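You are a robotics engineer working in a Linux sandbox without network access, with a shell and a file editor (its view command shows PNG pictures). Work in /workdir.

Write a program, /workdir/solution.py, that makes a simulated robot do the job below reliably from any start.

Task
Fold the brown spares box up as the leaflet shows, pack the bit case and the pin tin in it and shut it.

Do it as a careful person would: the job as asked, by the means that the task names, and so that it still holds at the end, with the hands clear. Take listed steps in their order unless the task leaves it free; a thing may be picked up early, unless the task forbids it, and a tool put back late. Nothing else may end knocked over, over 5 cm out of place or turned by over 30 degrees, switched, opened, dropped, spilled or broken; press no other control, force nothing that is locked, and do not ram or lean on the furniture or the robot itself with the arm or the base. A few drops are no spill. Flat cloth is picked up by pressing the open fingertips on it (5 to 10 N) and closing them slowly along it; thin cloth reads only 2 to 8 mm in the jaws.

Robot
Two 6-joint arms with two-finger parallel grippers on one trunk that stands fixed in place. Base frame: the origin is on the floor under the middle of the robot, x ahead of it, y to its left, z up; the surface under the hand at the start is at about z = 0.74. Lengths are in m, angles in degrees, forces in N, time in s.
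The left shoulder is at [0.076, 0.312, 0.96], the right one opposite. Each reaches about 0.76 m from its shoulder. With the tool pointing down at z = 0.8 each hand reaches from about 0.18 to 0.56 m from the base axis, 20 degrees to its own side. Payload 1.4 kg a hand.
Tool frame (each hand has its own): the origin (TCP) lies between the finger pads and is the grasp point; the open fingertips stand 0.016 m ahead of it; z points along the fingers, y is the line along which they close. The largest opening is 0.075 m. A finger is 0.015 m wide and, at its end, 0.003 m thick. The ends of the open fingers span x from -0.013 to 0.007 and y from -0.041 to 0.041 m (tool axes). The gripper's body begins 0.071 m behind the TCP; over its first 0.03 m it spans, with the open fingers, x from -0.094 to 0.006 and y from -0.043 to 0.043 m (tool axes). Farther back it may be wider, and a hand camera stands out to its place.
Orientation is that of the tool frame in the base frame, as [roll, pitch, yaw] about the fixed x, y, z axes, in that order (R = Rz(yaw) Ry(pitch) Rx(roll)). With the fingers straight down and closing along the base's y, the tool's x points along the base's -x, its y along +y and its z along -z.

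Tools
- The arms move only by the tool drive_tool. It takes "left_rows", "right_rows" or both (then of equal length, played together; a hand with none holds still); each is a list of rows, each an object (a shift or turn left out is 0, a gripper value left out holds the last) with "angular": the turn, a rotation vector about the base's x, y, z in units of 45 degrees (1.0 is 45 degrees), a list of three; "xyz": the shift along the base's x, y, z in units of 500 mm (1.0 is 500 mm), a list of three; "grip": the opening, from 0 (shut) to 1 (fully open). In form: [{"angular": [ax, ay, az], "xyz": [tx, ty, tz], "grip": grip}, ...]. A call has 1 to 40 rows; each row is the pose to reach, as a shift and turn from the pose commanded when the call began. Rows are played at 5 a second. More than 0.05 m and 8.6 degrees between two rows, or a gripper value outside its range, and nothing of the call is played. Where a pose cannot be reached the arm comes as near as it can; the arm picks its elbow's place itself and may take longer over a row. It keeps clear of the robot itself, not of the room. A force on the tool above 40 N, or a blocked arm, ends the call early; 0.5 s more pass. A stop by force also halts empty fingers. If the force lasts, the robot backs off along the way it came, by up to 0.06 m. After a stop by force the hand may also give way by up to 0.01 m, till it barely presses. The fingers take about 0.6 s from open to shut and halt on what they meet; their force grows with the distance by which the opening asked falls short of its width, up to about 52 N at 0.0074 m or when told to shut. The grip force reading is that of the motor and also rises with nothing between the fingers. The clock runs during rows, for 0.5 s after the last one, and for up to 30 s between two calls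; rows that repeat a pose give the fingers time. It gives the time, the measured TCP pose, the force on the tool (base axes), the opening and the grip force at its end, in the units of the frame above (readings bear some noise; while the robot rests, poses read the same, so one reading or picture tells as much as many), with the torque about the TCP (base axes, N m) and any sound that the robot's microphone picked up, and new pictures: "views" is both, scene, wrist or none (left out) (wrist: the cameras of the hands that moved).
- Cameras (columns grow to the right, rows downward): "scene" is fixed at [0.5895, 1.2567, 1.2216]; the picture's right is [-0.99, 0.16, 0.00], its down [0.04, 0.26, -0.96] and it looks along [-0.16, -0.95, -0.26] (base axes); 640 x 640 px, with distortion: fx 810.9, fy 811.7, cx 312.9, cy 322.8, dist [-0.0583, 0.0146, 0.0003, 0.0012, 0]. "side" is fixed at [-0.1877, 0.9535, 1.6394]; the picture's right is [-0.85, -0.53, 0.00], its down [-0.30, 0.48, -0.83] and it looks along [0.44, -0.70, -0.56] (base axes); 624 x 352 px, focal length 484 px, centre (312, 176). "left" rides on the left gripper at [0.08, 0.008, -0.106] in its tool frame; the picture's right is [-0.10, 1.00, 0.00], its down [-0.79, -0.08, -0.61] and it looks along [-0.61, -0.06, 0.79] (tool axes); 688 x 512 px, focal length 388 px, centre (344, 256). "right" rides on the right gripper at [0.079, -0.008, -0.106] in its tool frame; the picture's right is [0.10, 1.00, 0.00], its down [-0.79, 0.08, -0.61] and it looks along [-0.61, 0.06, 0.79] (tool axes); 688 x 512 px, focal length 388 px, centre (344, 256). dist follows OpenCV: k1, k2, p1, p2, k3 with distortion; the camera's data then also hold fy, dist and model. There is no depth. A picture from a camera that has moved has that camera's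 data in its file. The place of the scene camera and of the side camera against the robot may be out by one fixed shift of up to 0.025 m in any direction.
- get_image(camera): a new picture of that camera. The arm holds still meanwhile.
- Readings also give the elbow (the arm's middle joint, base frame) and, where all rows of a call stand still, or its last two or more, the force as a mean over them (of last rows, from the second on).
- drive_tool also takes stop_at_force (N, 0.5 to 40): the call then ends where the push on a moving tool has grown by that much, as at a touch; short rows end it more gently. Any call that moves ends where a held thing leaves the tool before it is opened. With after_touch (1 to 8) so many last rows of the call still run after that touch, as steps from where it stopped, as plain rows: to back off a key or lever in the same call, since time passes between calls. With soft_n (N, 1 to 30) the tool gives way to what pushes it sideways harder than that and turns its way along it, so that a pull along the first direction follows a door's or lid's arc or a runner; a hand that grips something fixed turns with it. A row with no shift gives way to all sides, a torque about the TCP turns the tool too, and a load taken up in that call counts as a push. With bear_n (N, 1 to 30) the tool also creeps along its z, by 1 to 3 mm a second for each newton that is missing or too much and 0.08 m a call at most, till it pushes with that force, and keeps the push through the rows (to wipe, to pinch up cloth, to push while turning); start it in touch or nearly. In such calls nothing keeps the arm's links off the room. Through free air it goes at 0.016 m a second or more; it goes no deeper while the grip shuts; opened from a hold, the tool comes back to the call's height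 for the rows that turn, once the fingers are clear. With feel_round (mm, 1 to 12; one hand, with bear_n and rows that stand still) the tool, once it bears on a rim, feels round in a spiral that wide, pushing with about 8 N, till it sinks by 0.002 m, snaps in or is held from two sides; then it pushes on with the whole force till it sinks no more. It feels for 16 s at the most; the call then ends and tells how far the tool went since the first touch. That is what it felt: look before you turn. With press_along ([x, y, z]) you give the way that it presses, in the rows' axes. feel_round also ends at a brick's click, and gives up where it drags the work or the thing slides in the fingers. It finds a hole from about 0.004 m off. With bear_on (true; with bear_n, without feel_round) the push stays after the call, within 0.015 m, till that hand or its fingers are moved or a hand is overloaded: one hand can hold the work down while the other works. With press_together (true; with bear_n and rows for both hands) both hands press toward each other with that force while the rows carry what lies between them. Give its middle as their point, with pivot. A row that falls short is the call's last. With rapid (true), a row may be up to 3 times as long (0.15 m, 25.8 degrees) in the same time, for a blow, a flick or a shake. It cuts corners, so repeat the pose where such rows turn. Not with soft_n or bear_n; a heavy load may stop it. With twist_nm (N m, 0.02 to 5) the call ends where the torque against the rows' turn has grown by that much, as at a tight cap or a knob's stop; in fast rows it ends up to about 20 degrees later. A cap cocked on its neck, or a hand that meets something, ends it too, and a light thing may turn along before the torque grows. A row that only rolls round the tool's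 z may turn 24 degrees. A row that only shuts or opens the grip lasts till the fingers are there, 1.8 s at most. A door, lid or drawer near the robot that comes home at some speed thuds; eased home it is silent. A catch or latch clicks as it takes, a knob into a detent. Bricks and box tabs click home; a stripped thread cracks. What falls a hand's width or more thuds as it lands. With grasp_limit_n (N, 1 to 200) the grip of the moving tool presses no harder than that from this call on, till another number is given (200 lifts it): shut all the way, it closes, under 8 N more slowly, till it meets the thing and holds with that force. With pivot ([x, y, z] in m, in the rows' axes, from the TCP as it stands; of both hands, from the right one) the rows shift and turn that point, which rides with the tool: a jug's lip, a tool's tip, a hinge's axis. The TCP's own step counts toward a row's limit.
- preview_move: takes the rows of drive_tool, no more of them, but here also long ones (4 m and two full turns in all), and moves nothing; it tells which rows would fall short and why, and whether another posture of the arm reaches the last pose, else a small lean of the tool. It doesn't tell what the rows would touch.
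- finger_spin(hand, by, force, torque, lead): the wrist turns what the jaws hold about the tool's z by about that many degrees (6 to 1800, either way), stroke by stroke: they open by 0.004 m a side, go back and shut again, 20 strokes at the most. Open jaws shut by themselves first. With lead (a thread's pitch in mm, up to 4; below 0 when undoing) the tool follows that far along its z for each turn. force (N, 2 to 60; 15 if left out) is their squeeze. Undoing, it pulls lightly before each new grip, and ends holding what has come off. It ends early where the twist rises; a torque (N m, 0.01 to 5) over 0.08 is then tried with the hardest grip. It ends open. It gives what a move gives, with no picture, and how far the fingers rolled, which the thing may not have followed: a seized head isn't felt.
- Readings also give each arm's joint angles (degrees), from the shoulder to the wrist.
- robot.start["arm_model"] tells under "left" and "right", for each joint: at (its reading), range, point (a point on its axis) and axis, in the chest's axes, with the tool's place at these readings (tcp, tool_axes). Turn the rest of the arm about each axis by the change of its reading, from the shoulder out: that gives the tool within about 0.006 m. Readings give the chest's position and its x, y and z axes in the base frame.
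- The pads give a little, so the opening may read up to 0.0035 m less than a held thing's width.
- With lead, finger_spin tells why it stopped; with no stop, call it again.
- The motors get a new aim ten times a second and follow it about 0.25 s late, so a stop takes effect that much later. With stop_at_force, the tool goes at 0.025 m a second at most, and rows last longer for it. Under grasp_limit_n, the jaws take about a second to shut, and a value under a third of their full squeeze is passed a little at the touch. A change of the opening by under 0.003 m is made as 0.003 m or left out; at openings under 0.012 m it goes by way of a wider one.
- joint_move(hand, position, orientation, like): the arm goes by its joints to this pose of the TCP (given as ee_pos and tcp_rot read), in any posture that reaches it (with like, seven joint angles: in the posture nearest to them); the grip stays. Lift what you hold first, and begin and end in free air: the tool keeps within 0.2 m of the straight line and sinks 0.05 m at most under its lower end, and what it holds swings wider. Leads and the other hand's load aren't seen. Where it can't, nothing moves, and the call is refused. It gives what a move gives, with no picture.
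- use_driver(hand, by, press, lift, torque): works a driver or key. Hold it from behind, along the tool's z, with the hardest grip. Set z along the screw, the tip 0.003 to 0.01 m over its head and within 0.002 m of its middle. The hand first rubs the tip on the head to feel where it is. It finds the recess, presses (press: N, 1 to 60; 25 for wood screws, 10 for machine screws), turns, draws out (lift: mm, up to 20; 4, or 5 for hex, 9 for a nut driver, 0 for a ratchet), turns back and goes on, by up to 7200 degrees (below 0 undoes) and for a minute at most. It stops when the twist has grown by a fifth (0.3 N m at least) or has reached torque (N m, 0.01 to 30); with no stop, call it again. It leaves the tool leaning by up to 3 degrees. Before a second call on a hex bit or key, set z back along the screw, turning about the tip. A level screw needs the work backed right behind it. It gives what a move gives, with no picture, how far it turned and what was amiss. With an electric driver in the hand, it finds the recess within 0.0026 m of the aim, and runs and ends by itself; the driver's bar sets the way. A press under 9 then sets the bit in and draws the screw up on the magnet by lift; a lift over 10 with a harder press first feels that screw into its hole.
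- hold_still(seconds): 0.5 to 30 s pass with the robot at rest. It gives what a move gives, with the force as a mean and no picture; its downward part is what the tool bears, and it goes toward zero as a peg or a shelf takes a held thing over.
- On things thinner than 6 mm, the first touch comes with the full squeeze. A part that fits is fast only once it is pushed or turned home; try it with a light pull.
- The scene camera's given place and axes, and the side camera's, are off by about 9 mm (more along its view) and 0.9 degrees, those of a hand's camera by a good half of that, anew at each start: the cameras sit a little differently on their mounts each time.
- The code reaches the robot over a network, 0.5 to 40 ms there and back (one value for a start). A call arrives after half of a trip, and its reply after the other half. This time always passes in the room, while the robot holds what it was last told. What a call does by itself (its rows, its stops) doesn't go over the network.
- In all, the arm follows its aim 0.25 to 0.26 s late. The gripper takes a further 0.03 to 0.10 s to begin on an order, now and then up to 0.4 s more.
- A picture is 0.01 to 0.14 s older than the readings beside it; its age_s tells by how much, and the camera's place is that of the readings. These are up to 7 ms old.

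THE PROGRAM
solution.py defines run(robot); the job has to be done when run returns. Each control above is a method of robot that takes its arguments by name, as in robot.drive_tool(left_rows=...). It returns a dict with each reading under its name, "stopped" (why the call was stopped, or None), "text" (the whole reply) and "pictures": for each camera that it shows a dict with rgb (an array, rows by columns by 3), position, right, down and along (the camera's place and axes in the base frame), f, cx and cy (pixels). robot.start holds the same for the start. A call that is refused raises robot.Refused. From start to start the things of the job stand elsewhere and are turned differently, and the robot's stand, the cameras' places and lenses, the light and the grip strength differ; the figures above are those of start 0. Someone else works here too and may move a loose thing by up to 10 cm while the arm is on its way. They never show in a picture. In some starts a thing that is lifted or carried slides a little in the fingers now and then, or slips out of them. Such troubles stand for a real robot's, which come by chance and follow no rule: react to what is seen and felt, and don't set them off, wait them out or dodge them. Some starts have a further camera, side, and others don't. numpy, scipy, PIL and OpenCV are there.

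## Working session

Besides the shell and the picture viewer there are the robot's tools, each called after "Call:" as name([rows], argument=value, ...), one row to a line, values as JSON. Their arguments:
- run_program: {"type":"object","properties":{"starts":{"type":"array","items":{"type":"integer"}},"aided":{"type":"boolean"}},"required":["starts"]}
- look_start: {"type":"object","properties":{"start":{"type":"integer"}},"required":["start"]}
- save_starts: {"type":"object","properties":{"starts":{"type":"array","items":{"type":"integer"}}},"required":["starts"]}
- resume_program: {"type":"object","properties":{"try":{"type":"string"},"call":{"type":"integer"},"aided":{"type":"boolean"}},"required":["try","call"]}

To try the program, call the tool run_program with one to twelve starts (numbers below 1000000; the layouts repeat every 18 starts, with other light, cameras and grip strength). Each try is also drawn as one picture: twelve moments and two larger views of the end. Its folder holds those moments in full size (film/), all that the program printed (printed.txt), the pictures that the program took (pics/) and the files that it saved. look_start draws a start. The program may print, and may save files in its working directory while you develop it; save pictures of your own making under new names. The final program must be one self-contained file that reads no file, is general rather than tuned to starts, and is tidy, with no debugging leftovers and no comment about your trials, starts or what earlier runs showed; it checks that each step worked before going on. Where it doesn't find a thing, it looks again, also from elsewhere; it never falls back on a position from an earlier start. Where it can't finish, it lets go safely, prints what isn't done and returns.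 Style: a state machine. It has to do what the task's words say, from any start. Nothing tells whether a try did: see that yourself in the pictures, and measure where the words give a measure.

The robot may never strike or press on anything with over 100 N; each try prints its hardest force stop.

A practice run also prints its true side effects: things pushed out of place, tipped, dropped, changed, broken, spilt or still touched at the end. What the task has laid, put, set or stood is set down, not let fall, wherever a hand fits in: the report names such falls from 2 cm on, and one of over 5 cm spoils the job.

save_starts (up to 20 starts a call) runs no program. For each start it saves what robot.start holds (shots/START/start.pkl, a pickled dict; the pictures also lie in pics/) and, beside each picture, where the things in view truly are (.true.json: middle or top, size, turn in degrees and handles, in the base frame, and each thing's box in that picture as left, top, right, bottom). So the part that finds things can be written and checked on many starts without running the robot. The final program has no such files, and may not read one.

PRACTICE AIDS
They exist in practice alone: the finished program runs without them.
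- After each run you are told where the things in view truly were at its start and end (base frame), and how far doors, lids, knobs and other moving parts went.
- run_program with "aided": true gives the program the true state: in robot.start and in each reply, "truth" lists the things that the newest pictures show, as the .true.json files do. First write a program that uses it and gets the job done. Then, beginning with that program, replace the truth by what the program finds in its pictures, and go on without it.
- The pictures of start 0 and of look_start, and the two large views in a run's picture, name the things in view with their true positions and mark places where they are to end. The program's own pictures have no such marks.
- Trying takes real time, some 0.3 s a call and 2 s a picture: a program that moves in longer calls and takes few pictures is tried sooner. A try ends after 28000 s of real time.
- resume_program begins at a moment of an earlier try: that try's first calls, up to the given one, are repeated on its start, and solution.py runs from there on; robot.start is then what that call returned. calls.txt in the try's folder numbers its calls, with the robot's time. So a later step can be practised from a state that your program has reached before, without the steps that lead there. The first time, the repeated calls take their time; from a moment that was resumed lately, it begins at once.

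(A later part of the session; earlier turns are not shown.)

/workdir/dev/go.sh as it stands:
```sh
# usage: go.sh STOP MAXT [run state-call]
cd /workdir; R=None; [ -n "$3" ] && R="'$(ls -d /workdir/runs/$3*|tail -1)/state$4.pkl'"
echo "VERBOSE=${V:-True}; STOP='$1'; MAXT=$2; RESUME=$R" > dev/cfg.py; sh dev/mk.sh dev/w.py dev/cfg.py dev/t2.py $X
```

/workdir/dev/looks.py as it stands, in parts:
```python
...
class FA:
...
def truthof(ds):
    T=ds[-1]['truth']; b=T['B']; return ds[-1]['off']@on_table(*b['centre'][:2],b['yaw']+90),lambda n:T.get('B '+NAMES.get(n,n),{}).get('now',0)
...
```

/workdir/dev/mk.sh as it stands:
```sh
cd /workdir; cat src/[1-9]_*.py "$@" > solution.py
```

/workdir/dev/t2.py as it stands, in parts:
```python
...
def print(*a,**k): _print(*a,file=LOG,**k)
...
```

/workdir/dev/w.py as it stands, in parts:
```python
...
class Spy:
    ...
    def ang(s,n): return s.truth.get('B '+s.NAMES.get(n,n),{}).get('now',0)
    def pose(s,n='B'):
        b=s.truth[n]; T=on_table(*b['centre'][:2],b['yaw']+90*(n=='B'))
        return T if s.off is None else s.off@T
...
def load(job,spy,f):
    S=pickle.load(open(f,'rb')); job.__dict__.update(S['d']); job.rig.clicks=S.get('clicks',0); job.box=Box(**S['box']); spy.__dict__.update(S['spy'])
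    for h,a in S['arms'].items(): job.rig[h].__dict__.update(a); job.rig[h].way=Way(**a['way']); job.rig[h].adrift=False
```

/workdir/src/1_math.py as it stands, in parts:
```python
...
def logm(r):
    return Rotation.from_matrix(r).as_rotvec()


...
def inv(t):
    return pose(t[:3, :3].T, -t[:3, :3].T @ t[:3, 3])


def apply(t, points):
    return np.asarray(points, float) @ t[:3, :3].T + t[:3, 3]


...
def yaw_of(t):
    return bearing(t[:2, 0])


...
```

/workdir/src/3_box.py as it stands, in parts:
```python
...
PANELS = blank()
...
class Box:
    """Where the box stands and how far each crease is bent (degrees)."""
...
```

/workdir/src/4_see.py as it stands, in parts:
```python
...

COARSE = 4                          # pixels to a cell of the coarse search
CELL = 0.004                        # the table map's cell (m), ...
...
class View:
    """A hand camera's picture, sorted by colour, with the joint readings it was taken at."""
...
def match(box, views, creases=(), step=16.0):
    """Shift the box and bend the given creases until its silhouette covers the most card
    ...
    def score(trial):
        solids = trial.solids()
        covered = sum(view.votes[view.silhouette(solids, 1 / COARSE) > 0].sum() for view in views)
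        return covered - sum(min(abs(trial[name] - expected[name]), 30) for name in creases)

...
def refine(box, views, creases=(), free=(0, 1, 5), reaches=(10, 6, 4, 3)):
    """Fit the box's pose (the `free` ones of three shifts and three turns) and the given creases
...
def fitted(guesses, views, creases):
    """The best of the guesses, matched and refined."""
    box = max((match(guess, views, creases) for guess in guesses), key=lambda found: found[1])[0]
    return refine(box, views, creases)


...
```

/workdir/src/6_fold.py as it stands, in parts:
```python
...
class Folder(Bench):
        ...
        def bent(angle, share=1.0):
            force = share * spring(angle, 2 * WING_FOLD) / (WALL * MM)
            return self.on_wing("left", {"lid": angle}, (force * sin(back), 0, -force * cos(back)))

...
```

```bash
cd /workdir; python3 - <<'E'
p='/workdir/src/4_see.py'; s=open(p).read()
s=s.replace('''    box = max((match(guess, views, creases) for guess in guesses), key=lambda found: found[1])[0]
    return refine(box, views, creases)''','''    placed = [match(guess, views)[0] for guess in guesses]
    box = max((match(guess, views, creases) for guess in guesses + placed), key=lambda found: found[1])[0]
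    return refine(box, views, creases)''')
s=s.replace("return covered - sum(min(abs(trial[name] - expected[name]), 30) for name in creases)","return covered - KK * sum(min(abs(trial[name] - expected[name]), 30) for name in creases)")
s=s.replace("COARSE = 4 ","KK=float(os.environ['KK']);COARSE = 4 ")
open(p,'w').write(s)
E
for k in 1 2 4; do echo K $k; KK=$k python3 dev/looks.py 06 07 08 > /tmp/l$k.txt; grep -E '<<<|shut' /tmp/l$k.txt; done; grep -E 'lift|wing|crease|flap' /tmp/l2.txt
```

```text
K 1
064 126 fold the right side up [-1 -1 -0] 432 1.0 rs=86/78 0.2s <<<<
064 160 fold the right ears in [-0 -0 -0] 482 0.99 rs=84/79 rfe=89/90 rbe=87/76 0.4s <<<<
068 218 roll the front over un [-1 -1 -0] 467 0.93 front=50/52 top=85/40 inner=95/65 ls=82/78 rs=86/79 1.1s <<<<
072 241 fold the back up       [-2 0 1] 326 0.93 back=4/7 lid=57/104 0.5s <<<<
074 160 fold the right ears in [-0 -0 -0] 505 0.99 rs=80/68 rfe=0/31 rbe=98/96 0.5s <<<<
075 267 fold the wings in      [0 -0 -0] 266 0.99 back=41/40 lid=34/34 rw=88/78 0.7s <<<<
081 333 crease the lid         [-2 -0 0] 253 0.85 back=43/38 lid=23/31 0.5s <<<<
087 372 shut the lid           [-0 0 -0] 231 1.0 back=88/87 lid=91/94 flap=87/85 0.6s 
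K 2
064 160 fold the right ears in [-0 -0 -0] 482 0.99 rs=84/79 rfe=89/90 rbe=87/76 0.3s <<<<
068 218 roll the front over un [-1 -1 -0] 467 0.93 front=50/52 top=85/40 inner=95/65 ls=82/78 rs=86/79 1.1s <<<<
072 241 fold the back up       [-2 0 1] 326 0.93 back=4/7 lid=57/104 0.5s <<<<
074 160 fold the right ears in [0 -1 -0] 491 0.99 rs=77/68 rfe=88/31 rbe=90/96 0.3s <<<<
075 267 fold the wings in      [0 -0 -0] 266 0.99 back=41/40 lid=34/34 rw=88/78 0.6s <<<<
077 275 set the wings square   [-1 0 0] 348 0.93 back=37/38 lid=35/34 rw=81/90 0.5s <<<<
081 333 crease the lid         [-2 -0 0] 253 0.85 back=43/38 lid=23/31 0.5s <<<<
087 372 shut the lid           [-0 0 -0] 233 1.0 back=88/87 lid=91/94 flap=87/85 0.6s 
K 4
064 160 fold the right ears in [-0 -0 -0] 482 0.99 rs=82/79 rfe=89/90 rbe=87/76 0.3s <<<<
068 218 roll the front over un [-1 -1 -0] 467 0.93 front=50/52 top=85/40 inner=95/65 ls=82/78 rs=86/79 1.0s <<<<
072 241 fold the back up       [-2 0 1] 326 0.93 back=4/7 lid=57/104 0.3s <<<<
074 160 fold the right ears in [0 -1 -0] 492 0.99 rs=76/68 rfe=88/31 rbe=90/96 0.3s <<<<
075 267 fold the wings in      [0 -0 -0] 266 0.99 back=41/40 lid=34/34 rw=88/78 0.6s <<<<
077 275 set the wings square   [-1 0 0] 348 0.93 back=37/38 lid=35/34 rw=81/90 0.5s <<<<
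081 333 crease the lid         [-2 -0 0] 253 0.85 back=43/38 lid=23/31 0.5s <<<<
087 372 shut the lid           [-0 0 -0] 233 1.0 back=88/87 lid=91/94 flap=87/85 0.6s 
064 89 lift the left side     [-0 0 -0] 491 1.0 ls=14/14 0.2s 
064 116 lift the right side    [0 -1 -0] 456 0.98 rs=15/16 0.1s 
075 248 crease the lid         [-1 1 -0] 324 0.95 back=38/40 lid=35/34 0.3s 
075 267 fold the wings in      [0 -0 -0] 266 0.99 back=41/40 lid=34/34 rw=88/78 0.6s <<<<
075 284 fold the flap in       [-2 -0 1] 341 0.99 back=37/40 lid=37/33 flap=61/63 0.3s 
077 275 set the wings square   [-1 0 0] 348 0.93 back=37/38 lid=35/34 rw=81/90 0.5s <<<<
079 285 set the wings square   [-1 0 -0] 348 1.0 back=44/44 lid=35/36 rw=80/78 0.7s 
079 312 fold the flap in       [-2 -1 0] 346 0.97 back=43/43 lid=34/33 flap=62/63 0.4s 
081 286 set the wings square   [-1 -0 1] 284 0.95 back=51/47 lid=30/36 rw=80/78 0.6s 
081 305 set the wings square   [-0 -0 -0] 322 1.0 back=48/47 lid=34/36 rw=80/78 0.6s 
081 333 crease the lid         [-2 -0 0] 253 0.85 back=43/38 lid=23/31 0.5s <<<<
083 263 fold the left wing in  [-1 -0 -0] 319 1.0 back=38/39 lid=35/34 lw=3/2 0.6s 
083 289 fold the left wing in  [2 0 -0] 333 0.96 back=37/40 lid=35/32 lw=4/4 0.6s 
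086 277 fold the left wing in  [-0 0 1] 340 1.0 back=43/43 lid=31/31 lw=89/85 0.3s 
086 295 fold the right wing in [-1 -0 1] 337 1.0 back=43/44 lid=31/30 rw=91/93 0.3s 
086 312 fold the flap in       [-1 -0 -0] 358 0.96 back=40/41 lid=34/33 flap=64/62 0.4s 
087 372 shut the lid           [-0 0 -0] 233 1.0 back=88/87 lid=91/94 flap=87/85 0.6s 
```

```bash
cd /workdir; sed -i "s/KK=float(os.environ\['KK'\]);//; s/KK \* sum/sum/" src/4_see.py; grep -n "KK" src/*; python3 dev/dry2.py q 0 11 2>&1 | tail -20; V=False sh dev/go.sh '' 4
```

```text
0  move the pin tin out of  carry left [350. 370.] 14  vias 0 t14 cpu0.3
0  pack the bit case tow right [ 350. -110.] deck=4#3 wall=-55#2 vias 0 t526 cpu1.0
0  pack the bit case carry right [344.3  70.3] -173  vias 0 t542 cpu0.3
0  pack the pin tin carry left [335.5 141.7] 7 deck=19#3 vias 0 t559 cpu0.3
11  move the pin tin out of  tow left [490. 430.] wall=-27#2 vias 0 t14 cpu1.3
11  pack the bit case tow right [ 350. -110.] deck=7#3 wall=-1#2 vias 0 t563 cpu0.9
11  pack the bit case carry right [344.3  70.3] 7  vias 0 t579 cpu0.3
11  pack the pin tin carry left [335.5 141.7] 7 deck=23#3 vias 1 t600 cpu0.4
```

Call:
run_program(starts=[0], aided=true)

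```text
start 0: the program ran to its end; ended at 666 s after 358 calls; force stops 0; side effects: none; picture: runs/088_start0/film.png
truly, at the start (base frame, m): brown spares box middle [0.333, 0.03, 0.741], turned -121.0 degrees; bit case middle [0.669, -0.234, 0.749], turned -85.0 degrees; brown spares box inside top [0.334, 0.029, 0.743], turned -121.0 degrees; pin tin middle [0.52, 0.149, 0.749], turned 22.0 degrees; box leaflet middle [0.584, -0.551, 0.873], turned -92.0 degrees; brown spares box left front ear middle [0.317, 0.171, 0.741], turned to -0.0 degrees (shut 90.0, open 0.0); brown spares box right lid wing middle [0.422, -0.142, 0.741], turned to 0.0 degrees (shut 90.0, open 0.0)
truly, at the end (base frame, m): brown spares box middle [0.391, 0.072, 0.741], turned -95.0 degrees; bit case middle [0.669, -0.234, 0.749], turned -85.0 degrees; brown spares box inside top [0.393, 0.072, 0.743], turned -95.0 degrees; pin tin middle [0.362, 0.367, 0.749], turned 11.0 degrees; brown spares box right side middle [0.383, -0.023, 0.763], turned to 79.0 degrees (shut 90.0, open 0.0); brown spares box left side middle [0.4, 0.169, 0.762], turned to 74.2 degrees (shut 90.0, open 0.0); brown spares box left front ear middle [0.337, 0.149, 0.769], turned to 83.8 degrees (shut 90.0, open 0.0); brown spares box right front ear middle [0.325, 0.009, 0.768], turned to 86.6 degrees (shut 90.0, open 0.0); brown spares box right back ear middle [0.461, -0.015, 0.765], turned to 39.9 degrees (shut 90.0, open 0.0); brown spares box left back ear middle [0.455, 0.14, 0.769], turned to 93.0 degrees (shut 90.0, open 0.0); brown spares box front wall middle [0.308, 0.08, 0.742], turned to 0.0 degrees (shut 90.0, open 0.0); brown spares box back wall middle [0.474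, 0.064, 0.742], turned to 0.1 degrees (shut 90.0, open 0.0); brown spares box wall top middle [0.284, 0.082, 0.742], turned to -0.0 degrees (shut 90.0, open 0.0); brown spares box inner wall middle [0.259, 0.084, 0.742], turned to -0.0 degrees (shut 90.0, open 0.0); brown spares box right lid wing middle [0.545, -0.045, 0.742], turned to 0.1 degrees (shut 90.0, open 0.0); brown spares box left lid wing middle [0.564, 0.159, 0.742], turned to 0.0 degrees (shut 90.0, open 0.0)
truly, parts that move: brown spares box left front ear turns from 90 (shut) to 0 (open) degrees: -0 at the start, -0 to 149 on the way, 83.8 at the end; brown spares box right lid wing turns from 90 (shut) to 0 (open) degrees: 0 at the start, 0 to 0.1 on the way, 0.1 at the end; brown spares box right back ear turns from 90 (shut) to 0 (open) degrees: 0 at the start, -5.9 to 59.1 on the way, 39.9 at the end; brown spares box inner wall turns from 90 (shut) to 0 (open) degrees: 0 at the start, 0 to 0 on the way, -0 at the end; brown spares box left side turns from 90 (shut) to 0 (open) degrees: 0 at the start, 0 to 130 on the way, 74.2 at the end; brown spares box wall top turns from 90 (shut) to 0 (open) degrees: -0 at the start, -0 to -0 on the way, -0 at the end; brown spares box front wall turns from 90 (shut) to 0 (open) degrees: -0 at the start, -0 to 0.3 on the way, 0 at the end; brown spares box right side turns from 90 (shut) to 0 (open) degrees: 0 at the start, -0.2 to 137.2 on the way, 79 at the end
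calls 358 real 979 troubles 4 == #358 t=666 real=979 bc [ 659.7 -222. ] err[ 1.8 -9.7] -0 pt [346.  371.1] err[ 2.9 -1.3] -0
```

Call:
run_program(starts=[11], aided=true)

```text
start 11: the program ran to its end; ended at 72 s after 60 calls; force stops 0; side effects: none; picture: runs/089_start11/film.png
truly, at the start (base frame, m): brown spares box middle [0.457, 0.059, 0.741], turned 163.0 degrees; bit case middle [0.609, -0.18, 0.749], turned 4.0 degrees; brown spares box inside top [0.456, 0.057, 0.743], turned 163.0 degrees; pin tin middle [0.635, 0.152, 0.749], turned 112.0 degrees; brown spares box right front ear middle [0.375, 0.174, 0.741], turned to -0.0 degrees (shut 90.0, open 0.0); brown spares box right side middle [0.349, 0.092, 0.741], turned to 0.0 degrees (shut 90.0, open 0.0); brown spares box wall top middle [0.489, 0.162, 0.741], turned to -0.0 degrees (shut 90.0, open 0.0); brown spares box front wall middle [0.482, 0.138, 0.741], turned to -0.0 degrees (shut 90.0, open 0.0); brown spares box inner wall middle [0.496, 0.185, 0.741], turned to 0.0 degrees (shut 90.0, open 0.0); brown spares box right back ear middle [0.325, 0.013, 0.741], turned to 0.0 degrees (shut 90.0, open 0.0); brown spares box back wall middle [0.432, -0.021, 0.741], turned to -0.0 degrees (shut 90.0, open 0.0); brown spares box right lid wing middle [0.31, -0.067, 0.741], turned to 0.0 degrees (shut 90.0, open 0.0); brown spares box left front ear middle [0.59, 0.106, 0.741], turned to -0.0 degrees (shut 90.0, open 0.0); brown spares box left side middle [0.565, 0.025, 0.741], turned to 0.0 degrees (shut 90.0, open 0.0); brown spares box lid middle [0.409, -0.095, 0.741], turned to -0.0 degrees (shut 90.0, open 0.0); box leaflet middle [0.626, -0.468, 0.873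], turned -93.0 degrees
truly, at the end (base frame, m): brown spares box middle [0.457, 0.059, 0.741], turned 163.0 degrees; bit case middle [0.609, -0.18, 0.749], turned 4.0 degrees; brown spares box inside top [0.456, 0.057, 0.743], turned 163.0 degrees; pin tin middle [0.635, 0.152, 0.749], turned 112.0 degrees; brown spares box back wall middle [0.432, -0.021, 0.741], turned to -0.0 degrees (shut 90.0, open 0.0); brown spares box lid middle [0.409, -0.095, 0.741], turned to -0.0 degrees (shut 90.0, open 0.0); brown spares box right back ear middle [0.325, 0.013, 0.741], turned to 0.0 degrees (shut 90.0, open 0.0); brown spares box left back ear middle [0.54, -0.054, 0.741], turned to 0.0 degrees (shut 90.0, open 0.0); brown spares box right lid wing middle [0.31, -0.067, 0.741], turned to 0.0 degrees (shut 90.0, open 0.0); brown spares box left lid wing middle [0.506, -0.129, 0.741], turned to 0.0 degrees (shut 90.0, open 0.0); brown spares box right side middle [0.349, 0.092, 0.741], turned to 0.0 degrees (shut 90.0, open 0.0); brown spares box lid flap middle [0.387, -0.165, 0.741], turned to 0.0 degrees (shut 90.0, open 0.0); brown spares box left side middle [0.565, 0.025, 0.741], turned to 0.0 degrees (shut 90.0, open 0.0); brown spares box front wall middle [0.482, 0.138, 0.741], turned to -0.0 degrees (shut 90.0, open 0.0); brown spares box wall top middle [0.489, 0.162, 0.741], turned to -0.0 degrees (shut 90.0, open 0.0); brown spares box right front ear middle [0.375, 0.174, 0.741], turned to -0.0 degrees (shut 90.0, open 0.0)
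truly, parts that move: brown spares box right front ear turns from 90 (shut) to 0 (open) degrees: -0 at the start, -0 to -0 on the way, -0 at the end; brown spares box right side turns from 90 (shut) to 0 (open) degrees: 0 at the start, 0 to 0 on the way, 0 at the end; brown spares box wall top turns from 90 (shut) to 0 (open) degrees: -0 at the start, -0 to -0 on the way, -0 at the end; brown spares box front wall turns from 90 (shut) to 0 (open) degrees: -0 at the start, -0 to -0 on the way, -0 at the end; brown spares box inner wall turns from 90 (shut) to 0 (open) degrees: 0 at the start, 0 to 0 on the way, 0 at the end; brown spares box right back ear turns from 90 (shut) to 0 (open) degrees: 0 at the start, 0 to 0 on the way, 0 at the end; brown spares box back wall turns from 90 (shut) to 0 (open) degrees: -0 at the start, -0 to -0 on the way, -0 at the end; brown spares box right lid wing turns from 90 (shut) to 0 (open) degrees: 0 at the start, 0 to 0 on the way, 0 at the end
calls 60 real 102 troubles 4 == #60 t=72 real=102
```

```bash
cd /workdir; for r in $(ls -d runs/*|tail -2); do stat -c '%w %y %n' $r/log.txt; cat $r/log.txt | grep -v '^  #[0-9]* [lr] ' | grep -v refine| cut -c1-150; done
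```

```text
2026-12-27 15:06:13.274656751 +0000 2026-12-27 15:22:32.222698041 +0000 runs/088_start0/log.txt
== #0 t=0 real=0
find the blank
cal rms 2.17 18 [-0.2  0.5  0.8  1.6  0.8 -0.2] [ 0.4  0.4  0.5  1.   0.9 -0.4]
  #53 t=68 saw [324.7  34. ] -29.2 box[9 1 -2]  
off [-8.3  4. ] 1.8
== #53 t=68 real=89 bc [ 659.7 -222. ] err[ 1.8 -9.7] -0 pt [509.3 161.9] err[2.6 2.1] 0
move the pin tin out of the way
  #66 t=92 saw [323.9  33.3] -29.6 box[0 1 0]  
== #66 t=92 real=118 bc [ 659.7 -222. ] err[ 1.8 -9.7] -0 pt [346.  371.1] err[ 2.9 -1.3] -0
put the box in place
  #78 t=112 saw [379.9  75.5] -14.7 box[-2 1 1]  
== #78 t=112 real=147 bc [ 659.7 -222. ] err[ 1.8 -9.7] -0 pt [346.  371.1] err[ 2.9 -1.3] -0
put the box in place
  #90 t=131 saw [380.6  76.1] -13.1 box[-2 1 1]  
== #90 t=131 real=173 bc [ 659.7 -222. ] err[ 1.8 -9.7] -0 pt [346.  371.1] err[ 2.9 -1.3] -0
put the box in place
  #102 t=150 saw [381.3  76.8] -11.3 box[-2 1 0]  
== #102 t=150 real=197 bc [ 659.7 -222. ] err[ 1.8 -9.7] -0 pt [346.  371.1] err[ 2.9 -1.3] -0
put the box in place
  #114 t=168 saw [381.7  75.7] -11.0 box[-2 2 1]  
== #114 t=168 real=222 bc [ 659.7 -222. ] err[ 1.8 -9.7] -0 pt [346.  371.1] err[ 2.9 -1.3] -0
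put the box in place
  #126 t=187 saw [382.7  76.7] -9.4 box[-2 1 0]  
== #126 t=187 real=248 bc [ 659.7 -222. ] err[ 1.8 -9.7] -0 pt [346.  371.1] err[ 2.9 -1.3] -0
put the box in place
  #138 t=206 saw [382.9  77. ] -8.5 box[-2 1 0]  
== #138 t=206 real=275 bc [ 659.7 -222. ] err[ 1.8 -9.7] -0 pt [346.  371.1] err[ 2.9 -1.3] -0
put the box in place
  #150 t=224 saw [383.6  76.8] -7.4 box[-1 -0 0]  
== #150 t=224 real=302 bc [ 659.7 -222. ] err[ 1.8 -9.7] -0 pt [346.  371.1] err[ 2.9 -1.3] -0
put the box in place
  #162 t=243 saw [385.4  76.6] -5.0 box[-2 0 1]  
== #162 t=243 real=327 bc [ 659.7 -222. ] err[ 1.8 -9.7] -0 pt [346.  371.1] err[ 2.9 -1.3] -0
put the box in place
  #174 t=261 saw [385.5  76.8] -4.9 box[-2 -0 1]  
== #174 t=261 real=352 bc [ 659.7 -222. ] err[ 1.8 -9.7] -0 pt [346.  371.1] err[ 2.9 -1.3] -0
put the box in place
  #186 t=280 saw [385.3  76. ] -4.2 box[-2 1 1]  
== #186 t=280 real=377 bc [ 659.7 -222. ] err[ 1.8 -9.7] -0 pt [346.  371.1] err[ 2.9 -1.3] -0
put the box in place
  #198 t=298 saw [385.2  76.1] -3.7 box[-2 1 1]  
== #198 t=298 real=402 bc [ 659.7 -222. ] err[ 1.8 -9.7] -0 pt [346.  371.1] err[ 2.9 -1.3] -0
lift the left side
  #205 ls=14 box[-2 3 1]
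  #208 t=319 saw [384.9  77.5] -3.8 box[-2 1 1] ls=14/14 
== #208 t=319 real=431 bc [ 659.7 -222. ] err[ 1.8 -9.7] -0 pt [346.  371.1] err[ 2.9 -1.3] -0
fold the left side up
  #214 ls=74 box[-2 0 1]
  #218 t=344 saw [385.3  76.3] -4.0 box[-2 1 1] ls=78/74 
== #218 t=344 real=465 bc [ 659.7 -222. ] err[ 1.8 -9.7] -0 pt [346.  371.1] err[ 2.9 -1.3] -0
put the box in place
  #230 t=363 saw [385.2  77.7] -3.6 box[-2 0 0]  
== #230 t=363 real=490 bc [ 659.7 -222. ] err[ 1.8 -9.7] -0 pt [346.  371.1] err[ 2.9 -1.3] -0
lift the right side
  #240 t=383 saw [384.2  76.6] -3.5 box[-1 0 0] rs=1/0 
== #240 t=383 real=518 bc [ 659.7 -222. ] err[ 1.8 -9.7] -0 pt [346.  371.1] err[ 2.9 -1.3] -0
lift the right side
  #247 rs=16 box[-1 0 0]
  #250 t=404 saw [384.4  76.8] -3.5 box[-1 0 0] rs=16/16 
== #250 t=404 real=553 bc [ 659.7 -222. ] err[ 1.8 -9.7] -0 pt [346.  371.1] err[ 2.9 -1.3] -0
fold the right side up
  #256 rbe=-1 rfe=-1 rs=79 box[-1 1 0]
  #260 t=430 saw [385.6  76.6] -3.4 box[-2 1 0] rs=84/79 
== #260 t=430 real=594 bc [ 659.7 -222. ] err[ 1.8 -9.7] -0 pt [346.  371.1] err[ 2.9 -1.3] -0
fold the left ears in
  #269 lbe=164 ls=80 box[-2 1 0]
  #270 lbe=93 ls=71 box[-2 1 0]
  #273 lfe=84 box[-2 1 0]
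  #275 ls=74 box[-2 1 0]
  #279 t=483 saw [385.   74.9] -3.7 box[-2 3 1] ls=72/74 lfe=83/84 lbe=97/93 
== #279 t=483 real=679 bc [ 659.7 -222. ] err[ 1.8 -9.7] -0 pt [346.  371.1] err[ 2.9 -1.3] -0
fold the right ears in
  #288 rs=89 box[-2 2 1]
  #289 rs=79 box[-2 2 1]
  #292 rfe=87 box[-2 3 1]
  #294 rs=79 box[-2 3 1]
  #298 t=537 saw [384.2  75.8] -3.8 box[-1 2 1] rs=82/79 rfe=87/87 rbe=38/38 
== #298 t=537 real=770 bc [ 659.7 -222. ] err[ 1.8 -9.7] -0 pt [346.  371.1] err[ 2.9 -1.3] -0
fold the right ears in
  #307 rs=88 box[-2 2 1]
  #308 rs=79 box[-2 2 1]
  #310 rs=79 box[-2 2 1]
  #314 t=573 saw [383.6  76.4] -3.8 box[-1 1 1] rs=82/79 rfe=86/87 rbe=38/39 
== #314 t=573 real=827 bc [ 659.7 -222. ] err[ 1.8 -9.7] -0 pt [346.  371.1] err[ 2.9 -1.3] -0
fold the right ears in
  #323 rs=90 box[-1 1 1]
  #324 rs=79 box[-1 1 1]
  #326 rs=79 box[-1 1 1]
  #330 t=610 saw [383.1  75.8] -4.3 box[-1 2 1] rs=84/79 rfe=86/87 rbe=38/39 
== #330 t=610 real=887 bc [ 659.7 -222. ] err[ 1.8 -9.7] -0 pt [346.  371.1] err[ 2.9 -1.3] -0
put the box in place
  #342 t=629 saw [383.6  76.8] -3.5 box[-1 1 0]  
== #342 t=629 real=917 bc [ 659.7 -222. ] err[ 1.8 -9.7] -0 pt [346.  371.1] err[ 2.9 -1.3] -0
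fold the right ears in
  #351 rs=89 box[-2 1 0]
  #352 rs=79 box[-2 1 0]
  #354 rs=79 box[-2 1 0]
  #358 t=666 saw [383.2  76.7] -3.8 box[-2 1 1] rs=84/79 rfe=86/87 rbe=37/40 
== #358 t=666 real=979 bc [ 659.7 -222. ] err[ 1.8 -9.7] -0 pt [346.  371.1] err[ 2.9 -1.3] -0
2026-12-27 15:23:28.478700414 +0000 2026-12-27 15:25:10.066951371 +0000 runs/089_start11/log.txt
== #0 t=0 real=0
find the blank
  trouble: the right hand cannot reach
== #30 t=35 real=50
find the blank
  trouble: the right hand cannot reach
== #60 t=72 real=102
```

```bash
cd /workdir; sed -n '/#66 t=92 real/,/#102 t=150 real/p' runs/088*/log.txt | cut -c1-170;  sed -n '/#279 t=483 real/,/#298 t=537 real/p' runs/088*/log.txt | cut -c1-170; sed -n '/#260 t=430 real/,/#279 t=483 real/p' runs/088*/log.txt | cut -c1-170; cat dev/dry2.py
```

```text
== #66 t=92 real=118 bc [ 659.7 -222. ] err[ 1.8 -9.7] -0 pt [346.  371.1] err[ 2.9 -1.3] -0
put the box in place
  #70 l [-20.5 131.1   0.6] F[ 0 -3  8] w0.0/41 r [86.2 21.6 -0. ] F[-3 -4  8] w0.0/40  box[26 64 15]
  #71 l [-20.3 130.9   0.6] F[ 0 -2  9] w0.0/40 r [86.4 22.6 -0.4] F[-3 -4  8] w0.0/40  box[26 65 15]
  #72 l [-20.  129.5   0.6] F[ 0  0 10] w0.0/40 r [86.  22.5 -0.6] F[-2 -3 10] w0.0/40  box[26 65 15]
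  #73 l [-19.5 126.4   0.6] F[0 2 9] w0.0/40 r [85.6 22.4 -0.5] F[-1 -2 10] w0.0/40  box[26 65 15]
   refine 510 0.96
  #78 t=112 saw [379.9  75.5] -14.7 box[-2 1 1]  
== #78 t=112 real=147 bc [ 659.7 -222. ] err[ 1.8 -9.7] -0 pt [346.  371.1] err[ 2.9 -1.3] -0
put the box in place
  #82 l [-31.2  64.2  -0.8] F[ 6 -1  9] w0.0/39 r [ 23.3 -69.    0.9] F[-6 -3  9] w0.0/40  box[-1 1 2]
  #83 l [-30.4  64.7   0. ] F[4 0 9] w0.0/39 r [ 63.4 -62.6   3.2] F[-2 -1  5] w0.0/40  box[-0 2 3]
  #84 l [-29.   65.    0.4] F[3 3 9] w0.0/39 r [ 61.3 -60.7   2.9] F[-3 -3  8] w0.0/40  box[-0 2 3]
  #85 l [-28.   65.6   0.3] F[0 1 9] w0.0/39 r [ 59.6 -59.4   2.8] F[ 0 -1  6] w0.0/40  box[-0 2 3]
   refine 505 0.98
  #90 t=131 saw [380.6  76.1] -13.1 box[-2 1 1]  
== #90 t=131 real=173 bc [ 659.7 -222. ] err[ 1.8 -9.7] -0 pt [346.  371.1] err[ 2.9 -1.3] -0
put the box in place
  #94 l [-31.9  65.1  -0.4] F[6 1 8] w0.0/36 r [ 29.8 -68.2   2. ] F[-4  0  7] w0.0/41  box[-2 1 2]
  #95 l [-30.9  65.5  -0.2] F[ 3  2 10] w0.0/36 r [ 30.7 -67.8   1.3] F[-4 -1 10] w0.0/40  box[-2 1 2]
  #96 l [-29.1  65.4   0.2] F[ 2  2 10] w0.0/35 r [ 30.4 -67.5   1.3] F[-4 -3 10] w0.0/40  box[-2 1 2]
  #97 l [-28.   65.5   0.6] F[0 1 8] w0.0/35 r [ 30.2 -67.1   1.2] F[-2 -1 10] w0.0/40  box[-2 1 2]
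   refine 515 0.98
  #102 t=150 saw [381.3  76.8] -11.3 box[-2 1 0]  
== #102 t=150 real=197 bc [ 659.7 -222. ] err[ 1.8 -9.7] -0 pt [346.  371.1] err[ 2.9 -1.3] -0
== #279 t=483 real=679 bc [ 659.7 -222. ] err[ 1.8 -9.7] -0 pt [346.  371.1] err[ 2.9 -1.3] -0
fold the right ears in
  #284 l [-4.7 52.5 -1.4] F[-1  0 18] w0.0/40  box[-2 3 1]
  #286 r [ 62.3 -56.3  19.7] F[3 1 0] w48.3/1 rbe=38 rs=72 box[-2 2 1]
  #287 r [ 27.3 -69.3  14. ] F[5 3 0] w58.4/0  box[-2 2 1]
  #288 rs=89 box[-2 2 1]
  #289 rs=79 box[-2 2 1]
  #291 r [-30.8 -73.6  20.8] F[0 0 0] w0.0/41 rfe=154 rs=71 box[-2 3 1]
  #292 rfe=87 box[-2 3 1]
  #293 r [ -1.3 -93.7  32.1] F[-1 -3  2] w0.0/40 rs=92 box[-2 3 1]
  #294 rs=79 box[-2 3 1]
   refine 513 0.96
  #298 t=537 saw [384.2  75.8] -3.8 box[-1 2 1] rs=82/79 rfe=87/87 rbe=38/38 
== #298 t=537 real=770 bc [ 659.7 -222. ] err[ 1.8 -9.7] -0 pt [346.  371.1] err[ 2.9 -1.3] -0
== #260 t=430 real=594 bc [ 659.7 -222. ] err[ 1.8 -9.7] -0 pt [346.  371.1] err[ 2.9 -1.3] -0
fold the left ears in
  #265 r [ -3.9 -53.4  -0.9] F[ 1  0 20] w0.0/39  box[-2 1 0]
  #267 l [60.  59.  20.4] F[-2  0  0] w47.9/0 lbe=101 box[-2 1 0]
  #268 l [30.9 67.  17.5] F[ 4 -1 -2] w56.5/0 lbe=146 ls=72 box[-2 1 0]
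  #269 lbe=164 ls=80 box[-2 1 0]
  #270 lbe=93 ls=71 box[-2 1 0]
  #272 l [-29.6  70.6  23.7] F[-1  0  0] w0.0/37 lfe=149 ls=68 box[-2 1 0]
  #273 lfe=84 box[-2 1 0]
  #274 l [ 0.2 88.7 32.3] F[-1  2  1] w0.0/37 ls=92 box[-2 1 0]
  #275 ls=74 box[-2 1 0]
   refine 474 0.91
  #279 t=483 saw [385.   74.9] -3.7 box[-2 3 1] ls=72/74 lfe=83/84 lbe=97/93 
== #279 t=483 real=679 bc [ 659.7 -222. ] err[ 1.8 -9.7] -0 pt [346.  371.1] err[ 2.9 -1.3] -0
# kinematic dry run of the whole machine on a saved start
import sys,glob,json,pickle,time
exec(''.join(open(f).read() for f in sorted(glob.glob('/workdir/src/[1-9]_*.py'))))
np.set_printoptions(linewidth=200,suppress=True,precision=1)
def truth(s):
    T={}
    for f in glob.glob(f'/workdir/shots/{s}/pics/*.true.json'):
        for t in json.load(open(f))['things']: T[t['name']]=t
    return T
class R: pass
def dry(s,verbose=True,shift=None):
    r=R(); r.start=pickle.load(open(f'/workdir/shots/{s}/start.pkl','rb')); J=Job(r); T=truth(s)
    b=T['brown spares box']; J.box=Box(on_table(*b['centre'][:2],b['yaw']+90)); J.calibrated=True
    for n in ITEMS: J.items[n]=on_table(*T[n]['centre'][:2],T[n]['yaw']) if n in T else on_table(.45,.4)
    e=T.get('box leaflet',dict(centre=(.6,-.55),yaw=-90)); E=on_table(*e['centre'][:2],e['yaw']+90)
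    x,y=MAP_FROM[:,None,None]+np.indices(MAP_SHAPE)*CELL
    J.room=distance_to(footprint([apply(E,np.array(list(product((-.1,.3),(-.21,.21),(0,)))))])|(x>max(.65,max(w[0,3] for w in J.items.values())+.06)))
    easel=cKDTree(apply(E,np.array([(-.1+.58*z+d,y,z) for z in np.arange(0,.27,.01) for y in np.arange(-.21,.211,.01) for d in (0,.03,.06)])))
    for h in SIDES: J.rig[h].way=parked(h); J.rig[h].aim=J.rig[h].ik(parked(h).pose)[0]
    st={}; zone=[]; clock=[0]
    def low(k,v):
        if v<st.get(k,(9e9,))[0]: st[k]=(v,st['n'])
    def play(paths,speed=.1,spin=35,hold=.2,**k):
        st['n']=st.get('n',0)+1; rows=J.rig.rows(paths,speed,spin); n=len(next(iter(rows.values()))); clock[0]+=n/5+hold+.5
        for i in range(n):
            for h in paths:
                A=J.rig[h]; w=rows[h][i]; q,m=A.ik(w.pose,A.aim); A.way=w; A.aim=q if m>-60 else A.aim; low(h[0]+'m',m)
            if i%2 and i<n-1: continue
            P={h:J.rig[h].way.hull() for h in SIDES}
            low('gap',cKDTree(P['left']).query(P['right'])[0].min()*1e3)
            for h in paths:
                p=P[h]; low('easel',easel.query(p)[0].min()*1e3); lo=p[p[:,2]<PLATFORM[1]]
                if len(lo): low('deck',(lo[:,0].min()-PLATFORM[0])*1e3)
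                low('z',(p[:124,2].min()-TABLE)*1e3); low('wall',(0.65-p[:,0].max())*1e3)
                if st.get('fold'): zone.append(apply(inv(J.box.pose),p[p[:,2]<TABLE+.026]))
                if st.get('travel'): low('air',st['travel'].query(p)[0].min()*1e3)
        J.rig.clicks+=any(w.opening==14 and w.push[2]==-3 for p in paths.values() for w in p)
    J.play=J.rig.play=play
    def travel(ways):
        rt={h:J.route(h,w) for h,w in ways.items()}; st['vias']=st.get('vias',0)+sum(len(x)-2 for x in rt.values())
        play({h:x[:1] for h,x in rt.items()},.2,hold=-.5); st['n']-=1; st['travel']=J.obstacles(); play({h:x[1:] for h,x in rt.items()},.2); st['travel']=None
    J.travel=J.approach=travel
    def look(exp=None,sides=SIDES):
        J.box=J.box.bent(exp or {}); travel({h:next(J.lookouts(h)) for h in sides})
    J.reached=lambda h:np.zeros(3); J.look=look; J.sight=lambda *a:0
    J.grip=lambda h,*a:play({h:[J.rig[h].way.opened(0)]},hold=.6)
    def carry(name,h,ways):
        play({h:ways[:2]+[w.opened(45) for w in ways[2:]]+[ways[-1].up(70)]}); J.items[name]=ways[-1].pose@inv(ways[1].pose)@J.items[name]; J.items[name][2,3]=TABLE; st['did']='carry %s %s %.0f'%(h,J.items[name][:2,3]*1000,yaw_of(J.items[name]))
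    def tow(name,h,ways):
        play({h:ways}); J.items[name]=ways[2].pose@inv(ways[1].pose)@J.items[name]; st['did']='tow %s %s'%(h,J.items[name][:2,3]*1000)
    J.carry,J.tow=carry,tow
    for h in SIDES: J.rig[h].opening=69
    tries=Counter()
    while state:=next((x for x in J.states() if not x.done),None):
        tries[state.name]+=1; st.clear(); t0=time.time(); st['fold']=not state.name.startswith(('move','pack','put','shut'))
        if tries[state.name]>4: print('STUCK',state.name); break
        try: state.action(); look(state.angles)
        except Trouble as t: print(s,state.name,'TROUBLE',t); break
        if shift is not None and state.name.startswith('put'): J.box=J.box.at(J.box.pose@shift)
        bad=min(st.get('lm',(99,))[0],st.get('rm',(99,))[0])<1 or st['gap'][0]<15 or st['easel'][0]<15 or st.get('deck',(9,))[0]<0 or st.get('air',(9,))[0]<6
        if verbose or bad or 'did' in st: print(s,'!!'*int(bad),state.name[:24],st.get('did',''),' '.join('%s=%.0f#%d'%(k,*v) for k,v in sorted(st.items()) if isinstance(v,tuple) and v[0]<{'lm':12,'rm':12}.get(k,30)),'vias',st['vias'],'t%.0f cpu%.1f'%(clock[0],time.time()-t0))
    return np.vstack(zone+[np.zeros((1,3))])*1e3
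if __name__=='__main__':
    for s in sys.argv[2:]:
        z=dry(int(s),sys.argv[1]=='v')
        if sys.argv[1]=='v': print(cv2.approxPolyDP(cv2.convexHull(z[:,:2].astype('f4')),6,True)[:,0].round().tolist())
```

View /workdir/runs/088_start0/film.png

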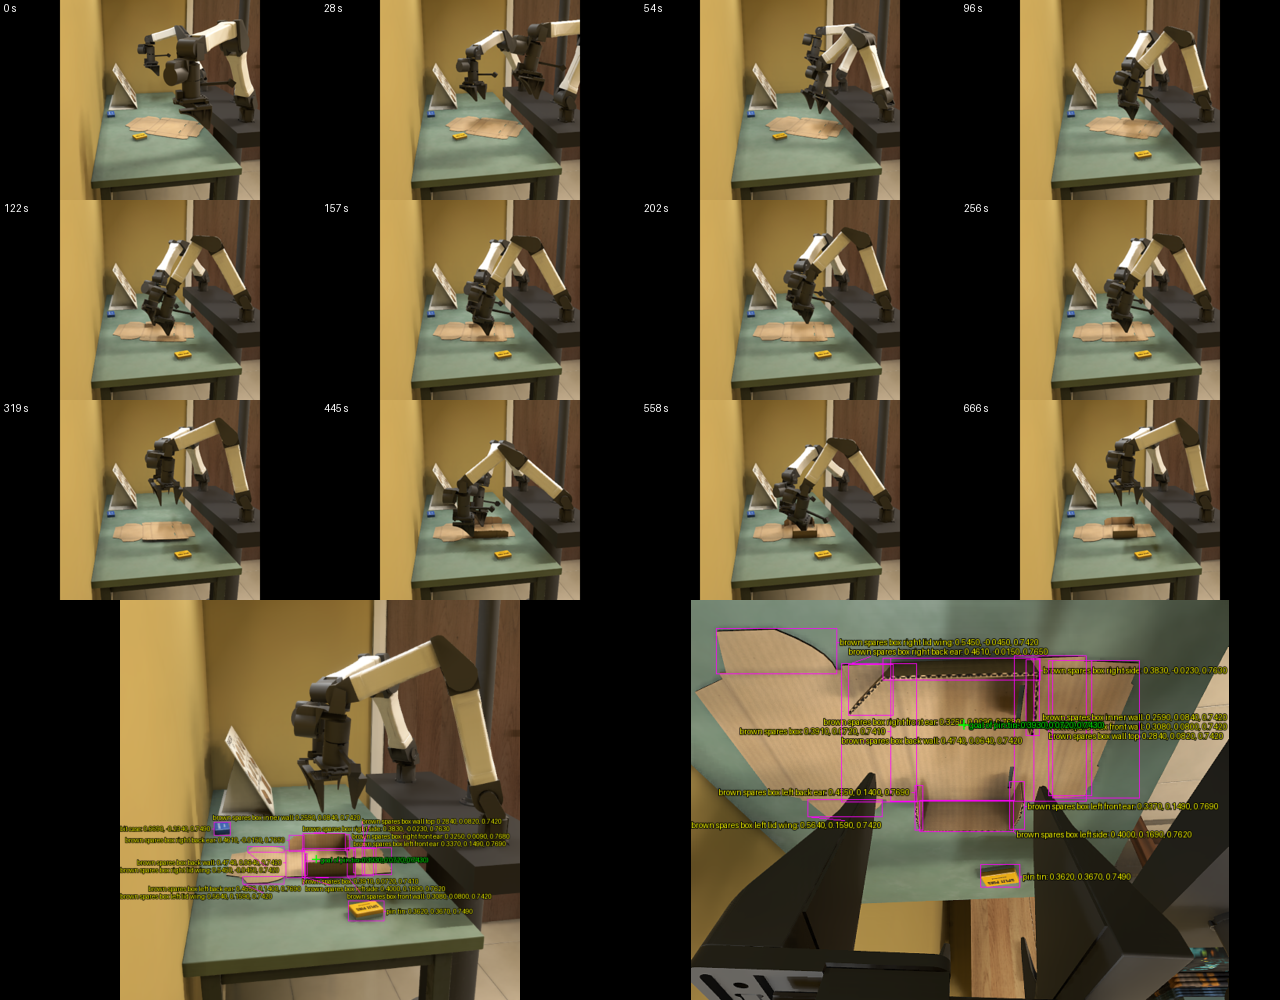

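```bash
cd /workdir; cat > dev/single.py <<'E'
import sys; A=sys.argv[1:]; __name__='x'; exec(open('/workdir/dev/looks.py').read())
np.set_printoptions(linewidth=200,suppress=True,precision=1)
run=glob.glob(f'/workdir/runs/{A[0]}*')[0]
for f in sorted(glob.glob(run+'/view*.pkl')):
    d=pickle.load(open(f,'rb')); n=int(f[-7:-4])
    if d['off'] is None or not int(A[1])<=n<=int(A[2]): continue
    v=View(d['pic'],FA(d['eye']),d['q']); P,ang=truthof([d]); box=Box(P).bent({k:ang(k) for k in PANELS})
    b,nb,sh=refine(box,[v],(),free=range(6),reaches=(14,10,6,4,3)); e=inv(P)@b.pose
    b3,_,s3=refine(box,[v]); e3=inv(P)@b3.pose
    tip=apply(d['eye'],(0,0,.15)); 
    print(n,d['side'][0],'eye',apply(inv(P),d['eye'][:3,3])*1e3,'6dof',e[:3,3]*1e3,np.degrees(logm(e[:3,:3])),nb,round(sh,2),'at tip',(apply(b.pose@inv(P),tip)-tip)*1e3,'3dof',e3[:2,3]*1e3,round(yaw_of(e3),1))
E
python3 dev/single.py 088 160 320; grep -A1 "put the box" runs/061_start*/log.txt | grep saw | head -5; grep saw runs/061_start11/log.txt | cut -c1-100;  grep saw runs/061_start0/log.txt | cut -c1-100; grep "cal rms" runs/*/log.txt
```

```text
161 l eye [-37.4 210.3 270.2] 6dof [ 2.5 -0.9 -0.3] [ 0.2  0.  -0.8] 273 1.0 at tip [ 3.8 -1.6  0.1] 3dof [ 2.4 -0.8] -0.8
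162 r eye [  -8.9 -213.6  265.5] 6dof [ 0.1 -0.3  0.8] [ 0.  -0.4 -0.8] 273 1.0 at tip [-2.5 -0.2  0.8] 3dof [0.7 0. ] -0.7
164 l eye [-113.8   84.7  160.5] 6dof [-1.7 -3.  -0.5] [-0.1  0.2 -1.1] 186 1.0 at tip [-0.3 -3.  -0.6] 3dof [-3.  -3.2] -0.9
173 l eye [-36.9 210.6 271.3] 6dof [ 2.7 -1.1 -0.3] [ 0.2  0.  -0.7] 273 1.0 at tip [ 3.8 -1.9  0.1] 3dof [ 2.6 -1. ] -0.7
174 r eye [  -9.  -213.7  266.5] 6dof [-0.1  0.   0.7] [ 0.  -0.4 -0.7] 291 1.0 at tip [-2.4  0.2  0.6] 3dof [0.7 0.3] -0.5
176 l eye [-114.3   87.   160.2] 6dof [-1.5 -3.1 -0.6] [-0.1  0.2 -1. ] 178 1.0 at tip [-0.2 -3.  -0.8] 3dof [-3.  -3.2] -0.8
185 l eye [-32.6 211.5 271.2] 6dof [ 2.8 -1.5 -0.6] [ 0.2  0.1 -1.1] 273 1.0 at tip [ 4.6 -2.4 -0.1] 3dof [ 2.7 -1.4] -1.1
186 r eye [ -12.2 -213.5  265.2] 6dof [ 0.1 -1.   0.5] [ 0.  -0.4 -1. ] 289 1.0 at tip [-2.9 -0.8  0.4] 3dof [ 0.9 -0.8] -0.9
188 l eye [-113.2   89.2  158.8] 6dof [-1.6 -3.4 -0.5] [ 0.1  0.2 -1.3] 187 1.0 at tip [ 0.1 -3.6 -0.4] 3dof [-2.8 -3.4] -1.2
197 l eye [-33.4 212.  271.5] 6dof [ 2.6 -1.5 -0.4] [ 0.2  0.  -0.6] 276 1.0 at tip [ 3.7 -2.3 -0. ] 3dof [ 2.5 -1.4] -0.6
198 r eye [ -13.2 -212.4  267.5] 6dof [-0.2 -0.8  0.5] [ 0.  -0.4 -0.5] 259 1.0 at tip [-2.4 -0.7  0.4] 3dof [ 0.5 -0.5] -0.4
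200 l eye [-74.4 119.4 191.3] 6dof [ 0.1 -2.3 -1. ] [ 0.2  0.4 -0.7] 204 1.0 at tip [ 1.6 -2.8 -0.8] 3dof [-2.  -2.3] -0.6
207 l eye [-31.8 209.7 270.5] 6dof [ 2.3 -2.1 -0.3] [ 0.2 -0.  -0.7] 241 1.0 at tip [ 3.2 -2.7 -0. ] 3dof [ 2.3 -1.8] -0.7
208 r eye [ -11.  -215.5  265.9] 6dof [-0.2 -1.4  0.2] [-0.1 -0.4 -0.7] 290 1.0 at tip [-2.7 -1.   0.3] 3dof [ 0.7 -1.3] -0.5
210 l eye [-85.8 170.7 181.8] 6dof [ 0.8 -2.3 -1.4] [ 0.1  0.5 -0.9] 87 1.0 at tip [ 3.2 -2.8 -1.2] 3dof [-4.7 -1. ] 0.3
217 l eye [-32.1 210.2 270.2] 6dof [ 1.8 -2.  -0.5] [ 0.3  0.  -1. ] 229 1.0 at tip [ 3.4 -2.8 -0.1] 3dof [ 1.8 -1.4] -1.1
218 r eye [ -11.6 -214.5  265.4] 6dof [ 1.7 -1.7  0.3] [-0.2 -0.5 -0.9] 298 1.0 at tip [-1.5 -1.   0.5] 3dof [ 2.5 -1.5] -0.7
220 l eye [-113.    86.5  158.1] 6dof [-1.7 -3.1  0.2] [ 0.1  0.3 -1. ] 142 1.0 at tip [-0.3 -3.3  0.2] 3dof [-3. -3.] -0.8
229 l eye [-32.8 209.5 271.7] 6dof [ 2.4 -1.  -0.2] [ 0.2  0.  -0.5] 230 1.0 at tip [ 3.3 -1.7  0.1] 3dof [ 2.4 -0.6] -0.6
230 r eye [ -13.3 -214.7  266.3] 6dof [-0.3 -0.4  0.5] [-0.1 -0.5 -0.5] 300 1.0 at tip [-2.5  0.2  0.6] 3dof [ 0.4 -0.2] -0.3
232 r eye [ -78.6 -114.6  186.3] 6dof [-1.6 -3.  -0.2] [-0.1  0.3 -0.7] 188 1.0 at tip [-2.6 -2.9 -0.1] 3dof [-3.  -3.1] -0.7
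239 l eye [-32.8 212.1 270.3] 6dof [ 1.5 -2.3 -0.5] [ 0.3  0.  -0.7] 223 1.0 at tip [ 2.7 -3.1 -0. ] 3dof [ 1.4 -1.6] -0.8
240 r eye [ -11.2 -211.8  263.3] 6dof [-0.2 -0.4  0.3] [-0.1 -0.4 -0.4] 285 1.0 at tip [-2.2 -0.   0.3] 3dof [ 0.5 -0.3] -0.2
242 r eye [ -78.7 -115.9  184.9] 6dof [-1.5 -3.3 -0.4] [-0.   0.3 -0.6] 187 1.0 at tip [-2.5 -3.3 -0.5] 3dof [-3.2 -3.3] -0.7
249 l eye [-34.8 211.6 271.1] 6dof [ 1.7 -2.1 -0.6] [ 0.3  0.  -0.7] 227 1.0 at tip [ 2.8 -3.  -0.1] 3dof [ 1.7 -1.3] -0.9
250 r eye [ -13.3 -212.2  264. ] 6dof [-0.6 -0.1  0.2] [-0.1 -0.5 -0.4] 286 1.0 at tip [-2.8  0.5  0.4] 3dof [ 0.2 -0.1] -0.3
252 r eye [ -90.4 -164.3  178.6] 6dof [-0.9 -3.5 -0.6] [-0.1  0.  -0.3] 86 1.0 at tip [-1.8 -3.4 -0.4] 3dof [-2.4 -3.9] -0.6
259 l eye [-32.2 210.7 269.9] 6dof [ 2.7 -1.1 -0.9] [ 0.4 -0.1 -0.3] 226 1.0 at tip [ 2.8 -2.5 -0.2] 3dof [ 2.9 -0. ] -0.6
260 r eye [ -11.4 -212.9  265.1] 6dof [-0.  -1.3 -0.2] [-0.2 -0.5 -0.4] 224 1.0 at tip [-2.2 -0.7  0.1] 3dof [ 1.  -1.7] -0.1
262 l eye [-85.7 190.2 223.4] 6dof [ 1.4 -3.6 -3.3] [-0.1  0.1 -0.2] 98 1.0 at tip [ 2.  -3.5 -3.7] 3dof [-2.6  1.3] -0.2
278 l eye [-32.1 210.3 270.4] 6dof [ 1.7 -3.2 -1. ] [ 0.5 -0.2 -0.6] 249 1.0 at tip [ 1.9 -4.8 -0.2] 3dof [ 2. -3.] -0.6
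279 r eye [ -11.2 -212.7  265. ] 6dof [-0.1 -1.2  0.5] [-0.1 -0.5 -0.4] 232 1.0 at tip [-2.3 -0.7  0.6] 3dof [ 0.7 -1.2] -0.1
281 r eye [ -90.  -187.3  217.4] 6dof [-1.1 -3.6 -1.6] [ 0.2 -0.3 -0.8] 103 1.0 at tip [-4.  -3.8 -2.1] 3dof [-1.2 -5.6] -0.2
297 l eye [-33.  208.  270.7] 6dof [ 1.1 -3.  -0.9] [ 0.5 -0.1 -0.8] 240 1.0 at tip [ 1.9 -4.6 -0.1] 3dof [ 1.3 -2.8] -0.9
298 r eye [ -11.7 -215.   264.9] 6dof [-0.6 -1.4  0.3] [-0.1 -0.5 -0.6] 258 1.0 at tip [-3.1 -0.8  0.5] 3dof [ 0.2 -1.4] -0.4
300 r eye [ -90.7 -186.5  218.2] 6dof [-1.4 -3.6 -1.3] [ 0.  -0.2 -0.8] 115 1.0 at tip [-4.2 -3.5 -1.4] 3dof [-1.8 -5.2] -0.5
313 l eye [-32.  209.3 271.4] 6dof [ 1.3 -2.9 -1.1] [ 0.5 -0.1 -1. ] 242 1.0 at tip [ 2.5 -4.4 -0.2] 3dof [ 1.6 -2.6] -1.1
314 r eye [ -11.9 -212.8  266.9] 6dof [ 0.  -1.1  0.1] [-0.1 -0.5 -0.8] 254 1.0 at tip [-2.8 -0.4  0.3] 3dof [ 0.8 -1. ] -0.6
316 r eye [ -90.3 -184.4  216.9] 6dof [-0.8 -3.5 -1.7] [ 0.2 -0.3 -1.2] 113 1.0 at tip [-4.6 -3.6 -2.1] 3dof [-1.2 -5.4] -0.7
runs/062_start12/log.txt:cal rms 1.05 17 [ 1.4  0.3  0.1 -1.6 -0.8 -1.9] [-1.   0.1  0.2  2.7  2.8  0.4]
runs/088_start0/log.txt:cal rms 2.17 18 [-0.2  0.5  0.8  1.6  0.8 -0.2] [ 0.4  0.4  0.5  1.   0.9 -0.4]grep: runs/061_start*/log.txt: No such file or directory
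grep: runs/061_start11/log.txt: No such file or directory
grep: runs/061_start0/log.txt: No such file or directory
```

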